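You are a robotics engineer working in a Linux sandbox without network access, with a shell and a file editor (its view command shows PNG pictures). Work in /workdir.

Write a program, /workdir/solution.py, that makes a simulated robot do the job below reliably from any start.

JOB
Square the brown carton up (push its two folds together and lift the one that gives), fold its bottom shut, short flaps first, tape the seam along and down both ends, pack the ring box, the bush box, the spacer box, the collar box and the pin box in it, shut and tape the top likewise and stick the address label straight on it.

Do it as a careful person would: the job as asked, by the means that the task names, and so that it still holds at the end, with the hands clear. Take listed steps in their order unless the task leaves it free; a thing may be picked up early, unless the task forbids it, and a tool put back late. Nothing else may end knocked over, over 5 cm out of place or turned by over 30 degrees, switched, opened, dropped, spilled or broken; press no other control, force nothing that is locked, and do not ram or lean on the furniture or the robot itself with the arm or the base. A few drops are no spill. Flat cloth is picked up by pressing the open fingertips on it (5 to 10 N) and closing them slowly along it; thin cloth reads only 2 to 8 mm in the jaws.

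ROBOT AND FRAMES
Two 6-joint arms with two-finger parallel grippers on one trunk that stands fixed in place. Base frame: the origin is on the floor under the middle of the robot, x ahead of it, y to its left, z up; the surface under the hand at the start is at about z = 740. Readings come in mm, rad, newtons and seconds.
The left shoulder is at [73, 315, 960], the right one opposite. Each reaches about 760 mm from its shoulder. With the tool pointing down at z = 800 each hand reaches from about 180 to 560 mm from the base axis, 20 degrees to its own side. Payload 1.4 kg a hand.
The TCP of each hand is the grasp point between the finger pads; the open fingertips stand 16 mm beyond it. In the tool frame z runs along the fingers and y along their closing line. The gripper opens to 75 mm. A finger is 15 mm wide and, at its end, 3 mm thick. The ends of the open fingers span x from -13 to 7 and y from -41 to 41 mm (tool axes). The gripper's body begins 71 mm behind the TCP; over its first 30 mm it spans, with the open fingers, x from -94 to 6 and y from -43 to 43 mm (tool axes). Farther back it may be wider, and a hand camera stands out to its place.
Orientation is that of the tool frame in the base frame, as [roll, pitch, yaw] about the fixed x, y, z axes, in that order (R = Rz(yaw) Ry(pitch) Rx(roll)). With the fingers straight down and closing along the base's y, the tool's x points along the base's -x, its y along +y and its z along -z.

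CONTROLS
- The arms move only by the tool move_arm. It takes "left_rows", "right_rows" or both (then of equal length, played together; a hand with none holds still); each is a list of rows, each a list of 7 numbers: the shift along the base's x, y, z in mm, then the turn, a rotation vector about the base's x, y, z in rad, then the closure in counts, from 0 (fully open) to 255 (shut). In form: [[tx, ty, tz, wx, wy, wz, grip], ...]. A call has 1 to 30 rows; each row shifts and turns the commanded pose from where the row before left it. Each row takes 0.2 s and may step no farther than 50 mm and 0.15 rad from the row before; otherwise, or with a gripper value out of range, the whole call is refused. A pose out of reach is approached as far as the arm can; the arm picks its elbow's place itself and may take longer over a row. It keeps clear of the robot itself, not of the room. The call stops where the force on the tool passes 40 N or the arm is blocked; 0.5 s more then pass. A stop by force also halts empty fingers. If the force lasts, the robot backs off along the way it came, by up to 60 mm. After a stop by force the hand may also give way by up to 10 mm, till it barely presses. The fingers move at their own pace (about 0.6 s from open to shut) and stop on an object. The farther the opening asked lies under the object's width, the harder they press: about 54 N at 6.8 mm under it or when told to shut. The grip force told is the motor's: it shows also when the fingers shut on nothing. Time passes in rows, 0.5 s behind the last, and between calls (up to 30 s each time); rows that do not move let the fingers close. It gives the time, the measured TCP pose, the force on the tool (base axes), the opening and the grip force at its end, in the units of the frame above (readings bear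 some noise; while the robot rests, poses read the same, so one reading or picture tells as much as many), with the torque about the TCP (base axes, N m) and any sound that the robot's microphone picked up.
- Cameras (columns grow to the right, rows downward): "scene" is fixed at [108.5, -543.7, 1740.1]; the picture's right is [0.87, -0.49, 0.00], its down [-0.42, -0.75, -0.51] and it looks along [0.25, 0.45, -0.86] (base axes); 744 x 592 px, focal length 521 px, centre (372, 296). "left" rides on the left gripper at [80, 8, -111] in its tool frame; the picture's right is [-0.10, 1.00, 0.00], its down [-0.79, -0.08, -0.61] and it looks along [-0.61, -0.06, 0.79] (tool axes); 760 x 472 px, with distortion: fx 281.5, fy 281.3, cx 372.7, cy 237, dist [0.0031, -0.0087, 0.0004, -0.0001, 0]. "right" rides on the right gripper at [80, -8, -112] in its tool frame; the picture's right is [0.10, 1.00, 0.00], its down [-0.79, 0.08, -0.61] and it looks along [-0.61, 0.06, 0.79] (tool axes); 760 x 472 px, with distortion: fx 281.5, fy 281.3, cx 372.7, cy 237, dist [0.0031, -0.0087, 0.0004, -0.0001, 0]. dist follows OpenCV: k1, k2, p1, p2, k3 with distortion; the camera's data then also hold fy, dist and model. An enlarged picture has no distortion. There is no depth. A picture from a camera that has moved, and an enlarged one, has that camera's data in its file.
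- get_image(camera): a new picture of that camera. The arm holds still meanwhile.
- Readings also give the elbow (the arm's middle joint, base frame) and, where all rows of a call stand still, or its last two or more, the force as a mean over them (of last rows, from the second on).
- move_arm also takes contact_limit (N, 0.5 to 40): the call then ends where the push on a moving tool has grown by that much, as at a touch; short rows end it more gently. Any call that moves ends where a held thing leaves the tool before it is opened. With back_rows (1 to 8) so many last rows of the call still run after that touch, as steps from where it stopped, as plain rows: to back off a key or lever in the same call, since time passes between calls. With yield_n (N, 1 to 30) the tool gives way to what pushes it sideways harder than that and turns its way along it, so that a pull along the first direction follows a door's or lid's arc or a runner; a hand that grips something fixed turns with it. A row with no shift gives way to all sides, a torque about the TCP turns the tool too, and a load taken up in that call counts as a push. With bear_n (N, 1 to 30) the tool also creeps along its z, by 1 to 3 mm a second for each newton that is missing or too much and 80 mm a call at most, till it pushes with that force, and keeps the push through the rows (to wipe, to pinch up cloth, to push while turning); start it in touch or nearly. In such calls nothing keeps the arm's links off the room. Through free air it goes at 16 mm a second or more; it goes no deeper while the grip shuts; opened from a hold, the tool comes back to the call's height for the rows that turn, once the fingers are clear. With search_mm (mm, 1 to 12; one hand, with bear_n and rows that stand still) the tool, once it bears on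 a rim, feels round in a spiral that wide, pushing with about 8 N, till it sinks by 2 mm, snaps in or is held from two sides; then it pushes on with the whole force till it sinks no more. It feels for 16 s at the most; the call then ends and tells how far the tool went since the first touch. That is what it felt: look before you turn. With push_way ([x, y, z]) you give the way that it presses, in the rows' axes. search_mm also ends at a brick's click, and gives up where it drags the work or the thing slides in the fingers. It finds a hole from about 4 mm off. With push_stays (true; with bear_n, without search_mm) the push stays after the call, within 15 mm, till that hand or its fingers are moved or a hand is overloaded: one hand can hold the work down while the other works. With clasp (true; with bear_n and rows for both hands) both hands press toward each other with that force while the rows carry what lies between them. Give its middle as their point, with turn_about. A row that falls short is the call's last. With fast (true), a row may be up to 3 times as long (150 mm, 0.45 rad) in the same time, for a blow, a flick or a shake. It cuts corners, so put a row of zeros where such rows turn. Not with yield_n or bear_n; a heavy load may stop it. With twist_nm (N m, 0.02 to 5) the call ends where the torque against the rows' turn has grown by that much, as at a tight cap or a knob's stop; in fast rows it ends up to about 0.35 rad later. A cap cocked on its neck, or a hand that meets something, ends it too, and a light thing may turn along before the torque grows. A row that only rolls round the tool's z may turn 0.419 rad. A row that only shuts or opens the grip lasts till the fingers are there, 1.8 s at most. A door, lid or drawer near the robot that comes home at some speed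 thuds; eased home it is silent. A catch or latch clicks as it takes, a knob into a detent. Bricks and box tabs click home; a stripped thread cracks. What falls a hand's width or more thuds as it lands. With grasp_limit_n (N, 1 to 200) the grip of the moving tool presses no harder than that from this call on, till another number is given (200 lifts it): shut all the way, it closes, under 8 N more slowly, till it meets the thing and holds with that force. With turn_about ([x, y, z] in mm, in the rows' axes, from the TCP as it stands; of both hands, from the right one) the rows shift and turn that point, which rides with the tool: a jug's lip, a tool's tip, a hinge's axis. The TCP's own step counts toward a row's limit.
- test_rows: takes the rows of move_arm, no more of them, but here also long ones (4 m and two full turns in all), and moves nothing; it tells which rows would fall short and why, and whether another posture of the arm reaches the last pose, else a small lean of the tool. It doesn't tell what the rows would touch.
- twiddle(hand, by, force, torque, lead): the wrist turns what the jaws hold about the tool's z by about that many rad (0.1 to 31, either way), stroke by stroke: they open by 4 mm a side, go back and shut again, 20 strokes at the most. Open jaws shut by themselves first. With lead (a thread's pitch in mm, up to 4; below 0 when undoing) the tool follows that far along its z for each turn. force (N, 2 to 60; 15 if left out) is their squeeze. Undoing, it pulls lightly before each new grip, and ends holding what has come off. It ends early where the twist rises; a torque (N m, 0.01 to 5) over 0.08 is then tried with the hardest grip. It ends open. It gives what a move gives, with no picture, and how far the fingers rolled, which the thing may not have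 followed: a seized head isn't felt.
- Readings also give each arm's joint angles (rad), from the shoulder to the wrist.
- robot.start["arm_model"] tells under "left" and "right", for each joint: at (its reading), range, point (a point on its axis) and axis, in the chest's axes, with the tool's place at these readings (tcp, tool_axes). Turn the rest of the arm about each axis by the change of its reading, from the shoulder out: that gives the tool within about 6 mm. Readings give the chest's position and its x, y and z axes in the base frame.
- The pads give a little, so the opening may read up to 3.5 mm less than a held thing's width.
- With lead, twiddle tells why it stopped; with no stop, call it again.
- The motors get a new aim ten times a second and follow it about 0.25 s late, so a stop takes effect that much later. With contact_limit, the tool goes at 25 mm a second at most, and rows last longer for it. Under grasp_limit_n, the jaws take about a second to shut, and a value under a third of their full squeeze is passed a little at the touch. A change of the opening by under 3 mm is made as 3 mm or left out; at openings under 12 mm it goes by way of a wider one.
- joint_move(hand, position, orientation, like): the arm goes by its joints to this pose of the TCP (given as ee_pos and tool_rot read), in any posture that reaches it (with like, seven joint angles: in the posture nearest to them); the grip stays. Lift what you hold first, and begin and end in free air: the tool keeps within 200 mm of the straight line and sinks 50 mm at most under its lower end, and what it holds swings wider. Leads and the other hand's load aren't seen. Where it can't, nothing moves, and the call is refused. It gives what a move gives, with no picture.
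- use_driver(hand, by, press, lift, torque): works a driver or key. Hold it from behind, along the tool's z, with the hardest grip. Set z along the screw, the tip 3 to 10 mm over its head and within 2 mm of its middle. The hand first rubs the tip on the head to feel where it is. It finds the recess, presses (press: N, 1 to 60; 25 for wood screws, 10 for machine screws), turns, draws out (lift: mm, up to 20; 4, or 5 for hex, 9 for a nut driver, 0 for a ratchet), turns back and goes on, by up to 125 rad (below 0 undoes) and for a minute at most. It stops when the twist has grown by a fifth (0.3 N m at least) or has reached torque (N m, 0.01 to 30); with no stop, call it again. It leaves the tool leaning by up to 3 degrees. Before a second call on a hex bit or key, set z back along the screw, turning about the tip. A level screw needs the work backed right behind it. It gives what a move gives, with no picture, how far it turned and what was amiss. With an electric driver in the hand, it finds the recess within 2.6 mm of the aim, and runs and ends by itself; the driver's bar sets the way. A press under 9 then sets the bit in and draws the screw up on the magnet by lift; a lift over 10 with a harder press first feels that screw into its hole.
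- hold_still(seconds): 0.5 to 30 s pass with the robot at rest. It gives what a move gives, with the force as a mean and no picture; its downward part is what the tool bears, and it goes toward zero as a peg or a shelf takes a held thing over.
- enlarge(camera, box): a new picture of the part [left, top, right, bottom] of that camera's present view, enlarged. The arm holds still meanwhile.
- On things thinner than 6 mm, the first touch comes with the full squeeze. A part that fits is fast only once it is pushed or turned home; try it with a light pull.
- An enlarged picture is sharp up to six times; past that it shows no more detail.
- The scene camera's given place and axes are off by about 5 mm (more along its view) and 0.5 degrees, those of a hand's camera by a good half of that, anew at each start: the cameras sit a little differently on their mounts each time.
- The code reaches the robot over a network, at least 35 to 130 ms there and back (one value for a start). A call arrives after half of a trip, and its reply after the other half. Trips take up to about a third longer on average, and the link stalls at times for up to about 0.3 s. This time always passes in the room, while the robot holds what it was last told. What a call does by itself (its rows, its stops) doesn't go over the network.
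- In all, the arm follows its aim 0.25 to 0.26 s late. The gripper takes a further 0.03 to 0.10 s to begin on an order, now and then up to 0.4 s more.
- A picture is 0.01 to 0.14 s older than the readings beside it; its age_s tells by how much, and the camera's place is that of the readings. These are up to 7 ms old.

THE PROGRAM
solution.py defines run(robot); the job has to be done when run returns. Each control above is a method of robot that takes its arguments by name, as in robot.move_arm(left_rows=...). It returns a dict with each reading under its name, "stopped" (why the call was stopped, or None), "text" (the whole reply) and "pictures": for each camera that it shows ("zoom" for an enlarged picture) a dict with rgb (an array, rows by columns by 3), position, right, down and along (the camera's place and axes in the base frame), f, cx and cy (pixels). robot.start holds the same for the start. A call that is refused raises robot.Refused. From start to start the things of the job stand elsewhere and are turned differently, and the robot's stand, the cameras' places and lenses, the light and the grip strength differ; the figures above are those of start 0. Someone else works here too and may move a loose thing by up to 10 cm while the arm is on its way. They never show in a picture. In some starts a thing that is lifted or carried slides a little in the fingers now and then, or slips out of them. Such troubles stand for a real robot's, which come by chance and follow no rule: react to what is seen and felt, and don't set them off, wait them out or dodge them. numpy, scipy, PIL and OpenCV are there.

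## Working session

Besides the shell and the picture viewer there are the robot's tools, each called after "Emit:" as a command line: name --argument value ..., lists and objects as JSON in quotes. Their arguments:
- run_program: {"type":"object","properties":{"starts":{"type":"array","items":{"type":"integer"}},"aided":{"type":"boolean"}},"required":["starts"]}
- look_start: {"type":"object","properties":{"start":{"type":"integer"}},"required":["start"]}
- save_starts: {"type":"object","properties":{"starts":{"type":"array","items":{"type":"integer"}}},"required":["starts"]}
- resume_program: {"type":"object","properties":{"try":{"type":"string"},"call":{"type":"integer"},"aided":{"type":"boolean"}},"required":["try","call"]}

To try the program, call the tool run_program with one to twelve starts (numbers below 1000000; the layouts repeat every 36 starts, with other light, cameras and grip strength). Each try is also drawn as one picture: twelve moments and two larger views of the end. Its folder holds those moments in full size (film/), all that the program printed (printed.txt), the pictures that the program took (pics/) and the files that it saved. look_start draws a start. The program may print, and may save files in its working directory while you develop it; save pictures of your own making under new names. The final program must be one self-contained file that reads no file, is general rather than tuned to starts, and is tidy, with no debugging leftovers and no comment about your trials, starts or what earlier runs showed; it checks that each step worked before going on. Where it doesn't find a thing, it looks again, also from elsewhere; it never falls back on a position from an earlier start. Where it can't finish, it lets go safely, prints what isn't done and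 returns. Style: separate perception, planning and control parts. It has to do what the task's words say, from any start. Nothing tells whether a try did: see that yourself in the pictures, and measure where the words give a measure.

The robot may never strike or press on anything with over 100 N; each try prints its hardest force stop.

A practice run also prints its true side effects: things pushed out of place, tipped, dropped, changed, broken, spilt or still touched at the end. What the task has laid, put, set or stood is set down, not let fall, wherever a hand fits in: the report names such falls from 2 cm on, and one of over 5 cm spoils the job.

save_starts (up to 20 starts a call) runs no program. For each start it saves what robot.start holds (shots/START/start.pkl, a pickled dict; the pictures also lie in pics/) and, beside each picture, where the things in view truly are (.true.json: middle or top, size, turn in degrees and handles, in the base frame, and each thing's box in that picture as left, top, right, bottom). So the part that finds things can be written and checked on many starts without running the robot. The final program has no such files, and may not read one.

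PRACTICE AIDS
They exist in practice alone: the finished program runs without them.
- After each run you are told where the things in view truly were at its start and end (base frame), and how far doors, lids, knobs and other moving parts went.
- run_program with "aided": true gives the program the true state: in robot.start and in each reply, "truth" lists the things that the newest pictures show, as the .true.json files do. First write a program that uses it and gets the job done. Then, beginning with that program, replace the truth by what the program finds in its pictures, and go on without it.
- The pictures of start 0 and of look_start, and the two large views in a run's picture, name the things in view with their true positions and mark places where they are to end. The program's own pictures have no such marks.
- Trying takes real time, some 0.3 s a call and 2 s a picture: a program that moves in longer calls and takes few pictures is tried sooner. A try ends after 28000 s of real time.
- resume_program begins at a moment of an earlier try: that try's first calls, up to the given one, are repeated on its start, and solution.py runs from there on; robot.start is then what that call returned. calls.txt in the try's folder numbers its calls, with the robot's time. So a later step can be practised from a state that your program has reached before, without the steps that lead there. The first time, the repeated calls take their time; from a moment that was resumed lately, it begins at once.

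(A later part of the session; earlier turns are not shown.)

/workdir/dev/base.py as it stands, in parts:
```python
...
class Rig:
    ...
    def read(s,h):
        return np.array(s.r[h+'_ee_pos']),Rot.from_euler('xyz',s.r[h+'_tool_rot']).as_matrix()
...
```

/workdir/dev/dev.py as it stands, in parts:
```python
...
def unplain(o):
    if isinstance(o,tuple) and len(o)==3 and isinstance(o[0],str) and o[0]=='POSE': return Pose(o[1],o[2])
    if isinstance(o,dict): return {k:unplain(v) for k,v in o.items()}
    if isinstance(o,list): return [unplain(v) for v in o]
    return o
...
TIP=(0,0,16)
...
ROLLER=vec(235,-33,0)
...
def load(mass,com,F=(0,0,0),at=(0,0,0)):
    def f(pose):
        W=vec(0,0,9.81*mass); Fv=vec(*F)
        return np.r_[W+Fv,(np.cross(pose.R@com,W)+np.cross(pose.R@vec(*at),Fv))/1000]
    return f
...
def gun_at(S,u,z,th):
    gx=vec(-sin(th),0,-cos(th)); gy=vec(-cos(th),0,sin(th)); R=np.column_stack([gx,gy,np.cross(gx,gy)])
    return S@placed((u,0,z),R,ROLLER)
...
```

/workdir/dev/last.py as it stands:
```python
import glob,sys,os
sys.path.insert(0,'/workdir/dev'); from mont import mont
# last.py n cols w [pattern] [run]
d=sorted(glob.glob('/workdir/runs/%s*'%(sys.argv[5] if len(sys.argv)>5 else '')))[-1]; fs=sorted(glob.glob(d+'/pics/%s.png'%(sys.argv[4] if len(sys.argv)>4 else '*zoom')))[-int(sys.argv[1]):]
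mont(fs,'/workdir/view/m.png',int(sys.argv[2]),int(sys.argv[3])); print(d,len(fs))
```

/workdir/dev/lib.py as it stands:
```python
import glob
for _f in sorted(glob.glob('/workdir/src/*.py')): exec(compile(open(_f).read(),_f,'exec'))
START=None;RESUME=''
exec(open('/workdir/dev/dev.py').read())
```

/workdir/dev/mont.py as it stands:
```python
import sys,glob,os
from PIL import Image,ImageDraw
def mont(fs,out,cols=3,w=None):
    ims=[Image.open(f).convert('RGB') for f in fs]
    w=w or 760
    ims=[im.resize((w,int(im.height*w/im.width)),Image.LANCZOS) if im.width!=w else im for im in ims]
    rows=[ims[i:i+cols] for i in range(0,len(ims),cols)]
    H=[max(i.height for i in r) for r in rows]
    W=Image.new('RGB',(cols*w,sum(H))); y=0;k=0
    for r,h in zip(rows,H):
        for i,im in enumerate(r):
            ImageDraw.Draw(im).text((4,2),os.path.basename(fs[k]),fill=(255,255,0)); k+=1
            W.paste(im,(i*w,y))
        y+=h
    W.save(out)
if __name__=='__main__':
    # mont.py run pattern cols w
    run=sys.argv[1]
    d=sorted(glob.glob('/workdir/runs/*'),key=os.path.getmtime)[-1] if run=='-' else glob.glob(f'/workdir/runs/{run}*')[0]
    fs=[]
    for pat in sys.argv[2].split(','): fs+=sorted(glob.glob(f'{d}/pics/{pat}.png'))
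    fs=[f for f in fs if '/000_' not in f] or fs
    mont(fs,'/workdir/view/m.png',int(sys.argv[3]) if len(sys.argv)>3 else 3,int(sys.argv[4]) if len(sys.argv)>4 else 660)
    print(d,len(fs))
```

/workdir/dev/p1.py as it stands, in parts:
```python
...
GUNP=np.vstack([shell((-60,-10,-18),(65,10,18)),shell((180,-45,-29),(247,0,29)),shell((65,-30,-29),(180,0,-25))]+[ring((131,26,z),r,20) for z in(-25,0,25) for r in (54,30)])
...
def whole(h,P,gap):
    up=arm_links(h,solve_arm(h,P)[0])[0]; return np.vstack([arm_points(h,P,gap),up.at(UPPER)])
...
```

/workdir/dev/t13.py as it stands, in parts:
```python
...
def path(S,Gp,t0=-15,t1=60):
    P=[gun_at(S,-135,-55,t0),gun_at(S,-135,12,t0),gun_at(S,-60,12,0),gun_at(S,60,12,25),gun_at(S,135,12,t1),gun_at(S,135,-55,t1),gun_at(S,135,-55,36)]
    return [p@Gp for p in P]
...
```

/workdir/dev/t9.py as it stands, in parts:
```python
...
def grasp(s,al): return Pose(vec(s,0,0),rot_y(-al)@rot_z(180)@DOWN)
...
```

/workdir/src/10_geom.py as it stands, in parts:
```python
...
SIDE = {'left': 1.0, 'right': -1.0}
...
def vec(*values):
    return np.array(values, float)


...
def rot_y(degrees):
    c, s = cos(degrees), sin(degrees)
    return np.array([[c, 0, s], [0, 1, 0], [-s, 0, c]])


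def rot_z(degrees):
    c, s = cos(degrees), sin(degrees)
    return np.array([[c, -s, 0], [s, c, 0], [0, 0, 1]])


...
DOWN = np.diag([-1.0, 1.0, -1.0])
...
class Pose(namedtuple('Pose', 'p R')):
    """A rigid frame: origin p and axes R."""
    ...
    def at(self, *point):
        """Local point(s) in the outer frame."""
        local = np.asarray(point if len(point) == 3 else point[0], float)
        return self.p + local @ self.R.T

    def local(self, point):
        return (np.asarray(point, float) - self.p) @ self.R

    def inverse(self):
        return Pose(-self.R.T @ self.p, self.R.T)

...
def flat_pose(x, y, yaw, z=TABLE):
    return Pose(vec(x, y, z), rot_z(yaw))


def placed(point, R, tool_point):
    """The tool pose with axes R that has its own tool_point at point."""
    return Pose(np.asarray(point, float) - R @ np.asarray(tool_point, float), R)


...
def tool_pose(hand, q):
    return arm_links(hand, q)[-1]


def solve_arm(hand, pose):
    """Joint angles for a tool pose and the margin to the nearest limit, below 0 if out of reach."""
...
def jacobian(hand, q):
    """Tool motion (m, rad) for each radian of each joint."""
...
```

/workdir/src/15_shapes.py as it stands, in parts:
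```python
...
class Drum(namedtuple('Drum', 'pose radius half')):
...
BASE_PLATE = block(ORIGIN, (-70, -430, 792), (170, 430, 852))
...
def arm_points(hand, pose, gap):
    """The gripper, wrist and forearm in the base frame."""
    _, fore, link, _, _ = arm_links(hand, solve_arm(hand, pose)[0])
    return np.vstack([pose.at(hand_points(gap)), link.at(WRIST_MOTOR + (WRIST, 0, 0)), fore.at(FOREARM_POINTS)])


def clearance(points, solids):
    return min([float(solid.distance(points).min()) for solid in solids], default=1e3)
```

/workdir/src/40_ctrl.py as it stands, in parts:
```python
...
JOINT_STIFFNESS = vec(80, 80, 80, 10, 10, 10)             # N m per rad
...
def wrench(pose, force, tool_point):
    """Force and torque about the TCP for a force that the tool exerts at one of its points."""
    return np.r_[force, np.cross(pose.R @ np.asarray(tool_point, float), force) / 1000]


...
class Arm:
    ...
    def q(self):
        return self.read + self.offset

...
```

Emit:
resume_program --try "049_start6" --call 459 --aided true

```text
start 6: the program ran to its end; ended at 765 s after 22 calls; force stops 0; side effects: order gun is still touched; picture: runs/050_start6/film.png
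truly, at the start (base frame, mm): brown carton middle [502.0, 14.0, 742.0], turned -88.0 degrees; ring box middle [533.0, 234.0, 760.0], turned -174.0 degrees; brown carton inside top [457.0, 13.0, 828.0], turned -88.0 degrees; bush box middle [364.0, 417.0, 757.0], turned -82.0 degrees; spacer box middle [357.0, 302.0, 755.0], turned 174.0 degrees; collar box middle [513.0, 358.0, 756.0], turned 44.0 degrees; pin box middle [321.0, -524.0, 754.0], turned 103.0 degrees; address label middle [632.0, 310.0, 815.0], turned -103.0 degrees; red tape gun middle [484.0, -373.0, 769.0], turned -3.0 degrees; brown carton right bottom flap middle [417.0, -193.0, 745.0], turned to -0.0 degrees (shut 90.0, open 0.0); brown carton back bottom flap middle [412.0, -158.0, 752.0], turned to 0.0 degrees (shut 90.0, open 0.0); delivery note pad middle [530.0, 470.0, 746.0], turned -93.0 degrees; twine spool middle [610.0, -570.0, 785.0], turned -90.0 degrees; brown carton back wall middle [506.0, -156.0, 752.0], turned to 178.0 degrees (shut 90.0, open 0.0); brown carton right top flap middle [597.0, -188.0, 745.0], turned to -0.0 degrees (shut 90.0, open 0.0)
truly, at the end (base frame, mm): brown carton middle [487.0, 115.0, 792.0], turned -83.0 degrees; ring box middle [496.0, 269.0, 760.0], turned 169.0 degrees; pin box middle [419.0, 104.0, 793.0], turned -174.0 degrees; address label middle [632.0, 310.0, 815.0], turned -103.0 degrees; brown carton left top flap middle [393.0, 181.0, 839.0], turned to 89.7 degrees (shut 90.0, open 0.0); red tape gun middle [383.0, 134.0, 914.0], turned -79.0 degrees; brown carton back top flap middle [358.0, 96.0, 843.0], turned to 89.5 degrees (shut 90.0, open 0.0); brown carton left wall middle [387.0, 224.0, 792.0], turned to 88.6 degrees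 (shut 90.0, open 0.0); brown carton front top flap middle [444.0, 110.0, 843.0], turned to 89.5 degrees (shut 90.0, open 0.0); brown carton back wall middle [315.0, 91.0, 792.0], turned to 91.4 degrees (shut 90.0, open 0.0); brown carton right top flap middle [409.0, 25.0, 837.0], turned to 92.7 degrees (shut 90.0, open 0.0); brown carton right wall middle [415.0, -18.0, 792.0], turned to 88.6 degrees (shut 90.0, open 0.0); label feeder middle [657.0, 305.0, 777.0], turned -103.0 degrees; delivery note pad middle [530.0, 470.0, 746.0], turned -93.0 degrees
truly, parts that move: brown carton right bottom flap turns from 90 (shut) to 0 (open) degrees: -0 at the start, -0 to 89.7 on the way, 89.7 at the end; brown carton back bottom flap turns from 90 (shut) to 0 (open) degrees: 0 at the start, 0 to 90 on the way, 90 at the end; brown carton back wall turns from 90 (shut) to 0 (open) degrees: 178 at the start, 91.4 to 178 on the way, 91.4 at the end; brown carton right top flap turns from 90 (shut) to 0 (open) degrees: -0 at the start, -0 to 92.8 on the way, 92.7 at the end; brown carton left top flap turns from 90 (shut) to 0 (open) degrees: 88.2 at the start, 88 to 90 on the way, 89.7 at the end; brown carton front top flap turns from 90 (shut) to 0 (open) degrees: 45.3 at the start, 41.4 to 89.5 on the way, 89.5 at the end; brown carton back top flap turns from 90 (shut) to 0 (open) degrees: 44.2 at the start, 44.2 to 90.3 on the way, 89.5 at the end; brown carton left wall turns from 90 (shut) to 0 (open) degrees: 88.6 at the start, 88.6 to 88.6 on the way, 88.6 at the end
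[448.3 -77.9 845. ] 108.0
460 (-140, -52, -15) [-144.9   -2.5  -49.2  -14.5]
  !! 461 heard: rip
461 (-135, -52, -15) [-127.1    1.   -50.9  -16. ]
  !! 462 heard: rip
462 (-135, -10, -15) [-126.3    9.3  -15.5  -16.3]
   #463 fb=90 lb=90 rb=90 bt=90 ft=89 lt=90 rt=93 bw=91 lw=89 rw=89 [527.0, -40.0, 792.0] [240.0, 101.0, 4.0] -73.0 90
  !! 464 heard: rip
464 (-135, 16, -15) [-93.1  23.6  12.5 -21.3]
465 (-103, 14, -15) [-110.9    0.    14.3  -13.6]
   #466 fb=90 lb=90 rb=90 bt=90 ft=89 lt=90 rt=93 bw=91 lw=89 rw=89 [526.0, -40.0, 792.0] [240.0, 101.0, 4.0] -73.0 90
467 (-103, 12, -12) [-128.1   15.4   -7.9   -8. ]
468 (-55, 12, -10) [-124.1   29.   -29.9   -0.4]
   #469 fb=90 lb=90 rb=90 bt=90 ft=89 lt=90 rt=93 bw=91 lw=89 rw=89 [526.0, -40.0, 792.0] [240.0, 101.0, 4.0] -73.0 90
== mark 469 run t 738.3
   #473 bb=90 fb=90 lb=90 rb=90 bt=90 ft=89 lt=90 rt=93 bw=91 rw=89 [518.0, -21.0, 792.0] [240.0, 101.0, 4.0] -77.0 90
== mark 473 free t 746.3
  !! 474 heard: snap
475 (114, 12, 30) [ 53.   36.6 -10.   40.9]
   #476 fb=90 lb=90 rb=90 bt=90 ft=89 lt=90 rt=93 bw=91 lw=89 rw=89 [490.0, 108.0, 792.0] [240.0, 101.0, 4.0] -83.0 90
== mark 476 end t 755.5
  !! 477 heard: rip
477 (137, -16, 70) [131.5  -4.1  10.3  74. ]
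== mark 477 round t 761.5
478 (135, -16, 70) [93.4 14.8  9.8 77.2]
   #479 fb=90 lb=90 rb=90 bt=90 ft=89 lt=90 rt=93 bw=91 lw=89 rw=89 [487.0, 115.0, 792.0] [240.0, 101.0, 4.0] -83.0 90
480 (135, -54, 70) [85.4 19.2  5.3 85.9]
   #481 fb=90 lb=90 rb=90 bt=90 ft=90 lt=90 rt=93 bw=91 lw=89 rw=89 [487.0, 115.0, 792.0] [240.0, 101.0, 4.0] -83.0 90
```

```bash
cd /workdir && cat > dev/t18.py <<'E'
exec(open('/workdir/dev/lib.py').read())
import sys
log,calls=pickle.load(open(glob.glob('/workdir/runs/%s*'%sys.argv[1])[0]+'/log.pkl','rb'))
S=flat_pose(*[float(v) for v in sys.argv[2].split(',')])
for n,name,r in calls:
    if name!='move_arm' or not(int(sys.argv[3])<=n<=int(sys.argv[4])): continue
    st=unplain(pickle.loads(log[n])); out=[]
    for h in SIDE:
        a=st['arms'][h]; P=tool_pose(h,a['read']+a['offset']); qs=solve_arm(h,a['sent'])[0]
        pt=TIP if h=='left' else grasp(45,1).inverse().at(ROLLER)
        out+=[S.local(P.at(pt)),'F',S.R.T@a['force'],'def',qs-a['read']]
    c=[t for t in r.get('truth',[]) if t['name']=='brown carton']
    print(n,*out,S.local(c[0]['centre'])[:2] if c else '')
E
python3 dev/t18.py 050 448.3,-77.9,108,845 459 468; python3 dev/last.py 7 4 440
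```

```text
460 [ 8.5  1.6 -2.4] F [ 0.1  0.7 11. ] def [-0.6  4.3  1.2  7.8  0.7  0.2] [-144.9   -2.5  -49.2] F [-5.2 -6.  -7.8] def [ 0.3 -1.4  0.7 -8.3  0.2  1.7] [  0. -87.]
461 [2.  3.7 0.7] F [6.6 3.4 7.6] def [-0.1  3.4 -0.2  4.7 -0.7  0.4] [-127.1    1.   -50.9] F [-7.5 -4.5 -6.1] def [ 1.9 -0.7  0.9 -4.6 -5.5  8.7] [  9.8 -85.9]
462 [1.9 3.8 0.8] F [2.6 1.3 4.7] def [-0.2  2.2 -0.3  4.9 -0.6  0.2] [-126.2    9.3  -15.5] F [ -2.5   0.3 -11. ] def [ 1.1 -1.7 -1.  -3.7 -6.4  7.1] [ 11.7 -86.6]
464 [2.  3.7 0.7] F [2.  1.2 4.8] def [-0.2  2.2 -0.2  5.3 -0.5  0.4] [-93.1  23.6  12.5] F [ 0.1  0.6 -9.4] def [ 0.4 -1.7 -1.6 -5.6 -0.9  2.4] [ 12.  -85.6]
465 [ 5.4  1.8 -0.1] F [-3.1 -2.4  6.5] def [-0.7  2.7  0.8  9.1  1.   0.2] [-110.9    0.    14.3] F [-3.8 -7.4 -2.9] def [ 0.4 -1.9  0.8 -8.9  0.2  1.2] [ 12.  -85.6]
467 [ 5.9  1.7 -0.4] F [-3.6 -2.6  6.4] def [-0.7  2.7  0.8  9.   0.9  0.2] [-128.    15.4   -7.9] F [-3.4 -4.3 -1.5] def [ 0.7  0.   1.3 -3.  -1.8  2.2] [ 12.  -85.6]
468 [ 5.9  1.7 -0.4] F [-3.8 -2.6  7.4] def [-0.7  2.7  0.8  9.   0.9  0.2] [-124.1   29.   -29.9] F [-10.6  -6.7  -4.6] def [ 2.7 -1.5  1.3 -3.9 -4.5  8.5] [ 12.  -85.6]
/workdir/runs/050_start6 7
```

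View /workdir/view/m.png

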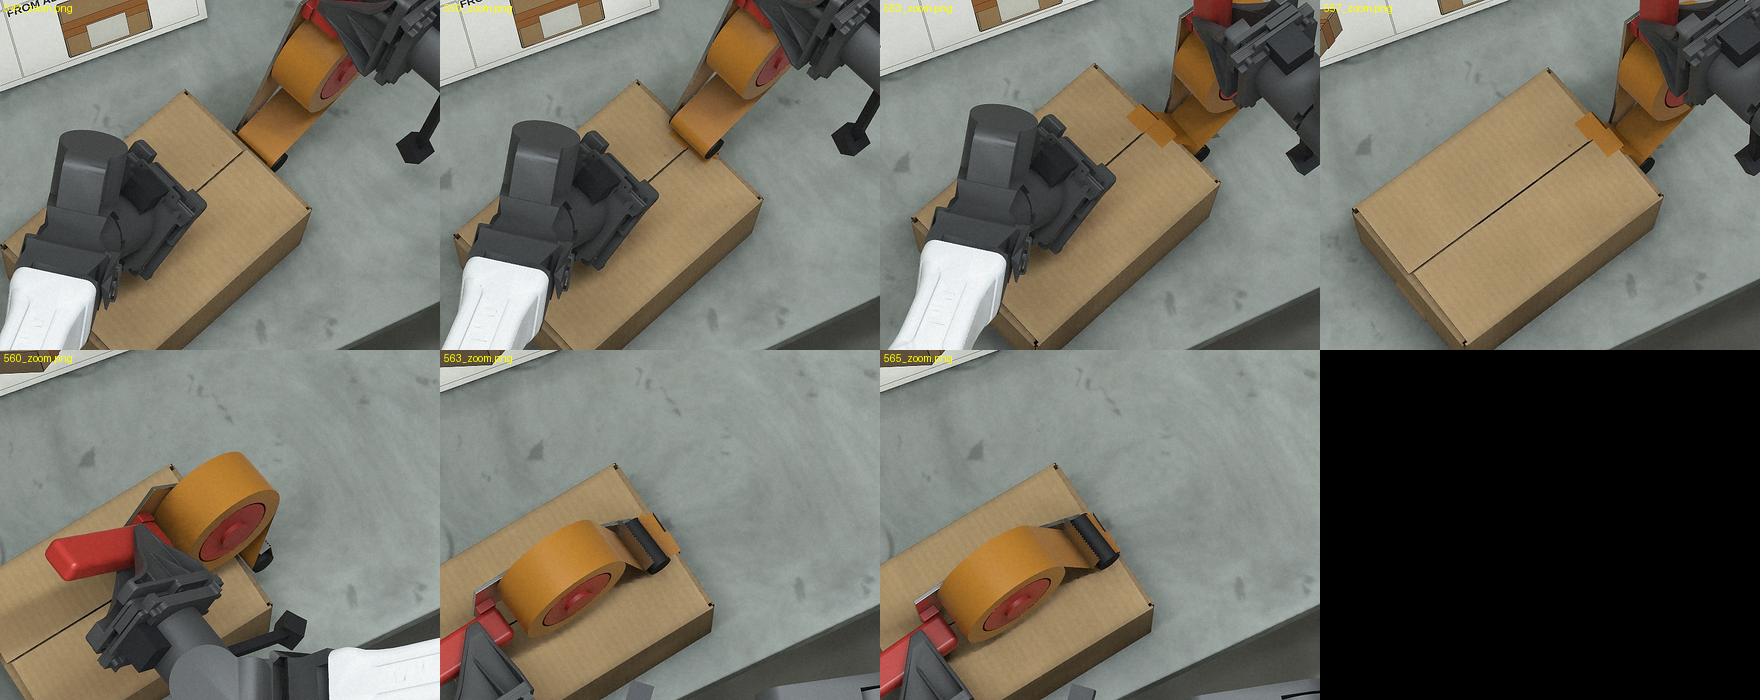

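```bash
cd /workdir && cat > dev/t19.py <<'E'
exec(open('/workdir/dev/lib.py').read()); exec(open('/workdir/dev/p1.py').read()); exec(open('/workdir/dev/p2.py').read())
import itertools
Gp=grasp(45,1)
for top,tes in ((929,(70,80,88)),(845,(65,72,80))):
 for te in tes:
  S=flat_pose(455,-70,108,top)
  PR=[gun_at(S,*p)@Gp for p in ((146,-16,te),(128,-54,te))]
  TR=[cKDTree(whole('right',p,20)) for p in PR]; TG=[cKDTree((p@Gp.inverse()).at(GUNP)) for p in PR]
  def score(u,y,yaw,lean,roll):
    P=placed(S.at(u,y,0),rot_z(yaw)@rot_y(-lean)@DOWN@rot_z(roll),TIP); q,m=solve_arm('left',P)
    if m<5: return None
    A=whole('left',P,10); a=min(t.query(A)[0].min() for t in TR); b=min(t.query(A)[0].min() for t in TG)
    d=np.degrees(jacobian('left',q).T@wrench(P,vec(0,0,-12),TIP)/JOINT_STIFFNESS)
    return int(min(a-10,b,2*m)),int(a),int(b),int(m),d.round(0),q.round(0)
  print(top,te,'old',score(55,30,-33,46,-42),'plate',clearance(arm_points('right',PR[1],20),[BASE_PLATE]))
  res=[]
  for c in itertools.product((0,30,60),(-45,0,40),(-60,-45,-30),(15,25,35,46),(-40,0,40)):
    s=score(*c)
    if s: res.append((s,c))
  for lean in (15,25,35,46):
    r=sorted([x for x in res if x[1][3]==lean],key=lambda x:-x[0][0])[:1]
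    if r: print('   ',r[0])
E
python3 dev/t19.py
```

```text
929 70 old (10, 20, 15, 63, array([ 0.,  4.,  3., 11.,  1., -1.]), array([ 42.,  12., 111.,  10.,  96.,  48.])) plate 88.16053815978466
    ((-3, 6, 5, 18, array([ 0.,  4.,  2.,  2., -2.,  1.]), array([ 43.,  44.,  51.,  70.,  89., -42.])), (60, 0, -45, 15, 40))
    ((0, 10, 3, 41, array([ 0.,  4.,  3.,  6., -1.,  1.]), array([ 46.,  26.,  83.,  47.,  84., -53.])), (60, 40, -60, 25, 40))
    ((3, 13, 47, 55, array([ 0.,  4.,  3.,  8.,  0., -1.]), array([45., 23., 90., 32., 98., 52.])), (30, 40, -30, 35, -40))
    ((15, 25, 15, 61, array([ 0.,  4.,  3., 11.,  0., -1.]), array([ 44.,  11., 113.,  11., 100.,  50.])), (60, 40, -30, 46, -40))
929 80 old (12, 22, 23, 63, array([ 0.,  4.,  3., 11.,  1., -1.]), array([ 42.,  12., 111.,  10.,  96.,  48.])) plate 50.47834508750145
    ((-3, 6, 43, 9, array([ 0.,  4.,  2.,  1.,  2., -1.]), array([36., 50., 40., 76., 84., 17.])), (60, 0, -60, 15, -40))
    ((1, 11, 26, 38, array([ 0.,  4.,  3.,  4., -3.,  1.]), array([ 49.,  30.,  77.,  49.,  98., -23.])), (60, 40, -30, 25, 40))
    ((5, 15, 36, 58, array([ 0.,  4.,  3.,  8.,  1., -1.]), array([43., 18., 98., 30., 97., 50.])), (60, 40, -30, 35, -40))
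    ((17, 27, 29, 61, array([ 0.,  4.,  3., 11.,  0., -1.]), array([ 44.,  11., 113.,  11., 100.,  50.])), (60, 40, -30, 46, -40))
929 88 old (15, 25, 21, 63, array([ 0.,  4.,  3., 11.,  1., -1.]), array([ 42.,  12., 111.,  10.,  96.,  48.])) plate 18.7664986576317
    ((0, 9, 51, 16, array([ 0.,  4.,  2.,  3., -2.,  1.]), array([ 48.,  45.,  49.,  71.,  87., -51.])), (30, 40, -60, 15, 40))
    ((3, 13, 37, 37, array([ 0.,  4.,  3.,  5., -2.,  1.]), array([ 49.,  34.,  71.,  50.,  92., -36.])), (30, 40, -45, 25, 40))
    ((8, 18, 27, 58, array([ 0.,  4.,  3.,  8.,  2., -1.]), array([40., 19., 97., 30., 87., 36.])), (60, 40, -45, 35, -40))
    ((17, 27, 29, 61, array([ 0.,  4.,  3., 11.,  0., -1.]), array([ 44.,  11., 113.,  11., 100.,  50.])), (60, 40, -30, 46, -40))
845 65 old (6, 24, 6, 54, array([ 0.,  4.,  3., 11.,  1., -1.]), array([ 42.,  22., 121.,  -8.,  96.,  48.])) plate 23.517228342907174
    ((0, 9, 10, 36, array([ 0.,  4.,  2.,  3., -2.,  1.]), array([ 48.,  45.,  68.,  52.,  87., -51.])), (30, 40, -60, 15, 40))
    ((3, 13, 23, 58, array([ 0.,  4.,  3.,  5.,  2., -1.]), array([40., 32., 94., 30., 88., 35.])), (60, 40, -45, 25, -40))
    ((9, 19, 12, 66, array([ 0.,  4.,  3.,  8.,  2., -1.]), array([ 40.,  25., 108.,  12.,  87.,  36.])), (60, 40, -45, 35, -40))
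    ((8, 18, 31, 59, array([ 0.,  4.,  3., 11., -0., -1.]), array([ 46.,  25., 116.,  -6., 101.,  51.])), (30, 40, -30, 46, -40))
845 72 old (13, 23, 19, 54, array([ 0.,  4.,  3., 11.,  1., -1.]), array([ 42.,  22., 121.,  -8.,  96.,  48.])) plate -1.5474904288112157
    ((0, 9, 18, 14, array([0., 4., 2., 2., 0., 0.]), array([ 41.,  57.,  48.,  62.,  85., -18.])), (30, 0, -60, 15, 0))
    ((7, 17, 41, 56, array([ 0.,  4.,  3.,  5.,  0., -0.]), array([44., 33., 91., 31., 89., -1.])), (60, 40, -45, 25, 0))
    ((10, 20, 30, 65, array([ 0.,  4.,  3.,  8.,  1., -1.]), array([ 43.,  24., 110.,  12.,  97.,  50.])), (60, 40, -30, 35, -40))
    ((15, 25, 19, 51, array([ 0.,  4.,  3., 11.,  0., -1.]), array([ 44.,  20., 123.,  -8., 100.,  50.])), (60, 40, -30, 46, -40))
845 80 old (16, 26, 23, 54, array([ 0.,  4.,  3., 11.,  1., -1.]), array([ 42.,  22., 121.,  -8.,  96.,  48.])) plate -27.942891798845835
    ((5, 15, 46, 41, array([ 0.,  4.,  2.,  3.,  2., -1.]), array([41., 39., 79., 47., 93., 50.])), (60, 40, -30, 15, -40))
    ((11, 21, 43, 56, array([ 0.,  4.,  3.,  5.,  0., -0.]), array([44., 33., 91., 31., 89., -1.])), (60, 40, -45, 25, 0))
    ((15, 25, 37, 70, array([ 0.,  4.,  3.,  7., -1.,  0.]), array([ 46.,  26., 105.,  15.,  99.,  13.])), (60, 40, -30, 35, 0))
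    ((17, 27, 29, 51, array([ 0.,  4.,  3., 11.,  0., -1.]), array([ 44.,  20., 123.,  -8., 100.,  50.])), (60, 40, -30, 46, -40))
```

```bash
cd /workdir && cat > dev/t20.py <<'E'
exec(open('/workdir/dev/lib.py').read()); exec(open('/workdir/dev/p1.py').read()); exec(open('/workdir/dev/p2.py').read())
import sys
from scipy.optimize import differential_evolution
POLE=Drum(Pose(vec(-20,0,1200),np.eye(3)),45,500)
def G(s,lean): return Pose(vec(s,0,0),rot_y(lean)@rot_z(180)@DOWN)
def seq(te,t0): return [(-165,-52,t0),(-135,16,t0),(-50,12,-10),(114,12,30),(146,-16,te),(128,-54,te),(160,-45,te)]
def ev(v,top,yaw,full=False):
    x,y,te,gl,t0,u,w,ly,ll,lr=v
    S=flat_pose(x,y,yaw,top); Gp=G(45,gl); PR=[gun_at(S,*p)@Gp for p in seq(te,t0)]
    m=min(solve_arm('right',p)[1] for p in PR)
    P=placed(S.at(u,w,0),rot_z(ly)@rot_y(-ll)@DOWN@rot_z(lr),TIP); q,ml=solve_arm('left',P)
    if min(m,ml)<0: return -min(m,ml)*2
    A=whole('left',P,10); R=whole('right',PR[-2],20); GP=(PR[-2]@Gp.inverse()).at(GUNP); T=cKDTree(A)
    a=T.query(R)[0].min(); b=T.query(GP)[0].min(); c=min(clearance(np.vstack([arm_points('right',PR[-2],20),GP]),[BASE_PLATE]),clearance(np.vstack([R,GP]),[POLE]))
    if full: return dict(m=int(m),ml=int(ml),arm=int(a),gun=int(b),plate=int(c),qr=solve_arm('right',PR[-2])[0].round(0),ql=q.round(0))
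    return -min(2.5*m,2.5*ml,a-10,b,c)
top=int(sys.argv[1])
for yaw in (110,130,150,170):
    r=differential_evolution(ev,[(410,470),(-160,60),(60,85),(-25,25),(-25,-5),(-70,70),(-55,55),(-70,10),(10,50),(-90,90)],args=(top,yaw),maxiter=28,popsize=6,seed=1,polish=False)
    print(top,yaw,round(-r.fun),r.x.round(0),ev(r.x,top,yaw,True),flush=True)
E
time (python3 dev/t20.py 845 > /tmp/a.txt & python3 dev/t20.py 929 > /tmp/b.txt; wait); cat /tmp/a.txt /tmp/b.txt
```

```text
845 110 44 [ 470. -138.   61.   -1.   -8.    0.   47.  -44.   43.  -51.] {'m': 20, 'ml': 63, 'arm': 54, 'gun': 46, 'plate': 44, 'qr': array([ 70.,  46., 113., -68., 141., -60.]), 'ql': array([49., 42., 86., 10., 93., 55.])}
845 130 46 [467. -31.  60.  -2. -25.   4.  22. -45.  30. -78.] {'m': 18, 'ml': 49, 'arm': 59, 'gun': 47, 'plate': 45, 'qr': array([ 80.,  44., 117., -70., 131., -60.]), 'ql': array([35., 36., 92., 23., 85., 69.])}
845 150 27 [469.   9.  60.  -6. -24.   9.  41. -47.  26. -49.] {'m': 10, 'ml': 55, 'arm': 70, 'gun': 26, 'plate': 26, 'qr': array([ 83.,  33., 138., -77., 118., -59.]), 'ql': array([35., 38., 85., 32., 85., 38.])}
845 170 9 [428.  52.  60. -11.  -5. -59.  10. -31.  36. -62.] {'m': 3, 'ml': 59, 'arm': 135, 'gun': 41, 'plate': 11, 'qr': array([ 89.,  23., 157., -84., 108., -59.]), 'ql': array([ 27.,  29., 105.,  10.,  88.,  59.])}
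929 110 54 [ 467. -105.   73.   10.  -11.   14.   34.  -30.   45.  -47.] {'m': 21, 'ml': 58, 'arm': 64, 'gun': 55, 'plate': 65, 'qr': array([ 72.,  45., 106., -65., 132., -76.]), 'ql': array([ 48.,  27.,  91.,  19., 102.,  59.])}
929 130 56 [470. -58.  66.   3. -17.  -5.   2. -17.  45. -52.] {'m': 22, 'ml': 46, 'arm': 66, 'gun': 57, 'plate': 58, 'qr': array([ 79.,  30., 124., -65., 126., -67.]), 'ql': array([ 43.,  27.,  91.,  20., 108.,  71.])}
929 150 55 [469. -60.  60.  -3.  -7. -65. -28. -39.  43. -90.] {'m': 22, 'ml': 33, 'arm': 114, 'gun': 55, 'plate': 54, 'qr': array([ 80.,   3., 153., -64., 112., -60.]), 'ql': array([32., 39., 76., 22., 85., 85.])}
929 170 29 [435.  50.  60.   6.  -5.  29. -12.  -5.  23.  78.] {'m': 11, 'ml': 37, 'arm': 99, 'gun': 33, 'plate': 29, 'qr': array([ 78.,   3., 159., -76.,  82., -60.]), 'ql': array([ 44.,  22.,  89.,  51., 104., -41.])}
real	0m16.470s
user	0m29.034s
sys	0m0.183s
```

```bash
cd /workdir && python3 - <<'E'
import sys; sys.path.insert(0,'dev')
from mont import mont
mont([f'shots/{s}/pics/000_scene.png' for s in (1,6,9,14,20,27)],'view/m.png',3,600)
E
```

```text
(no output)
```

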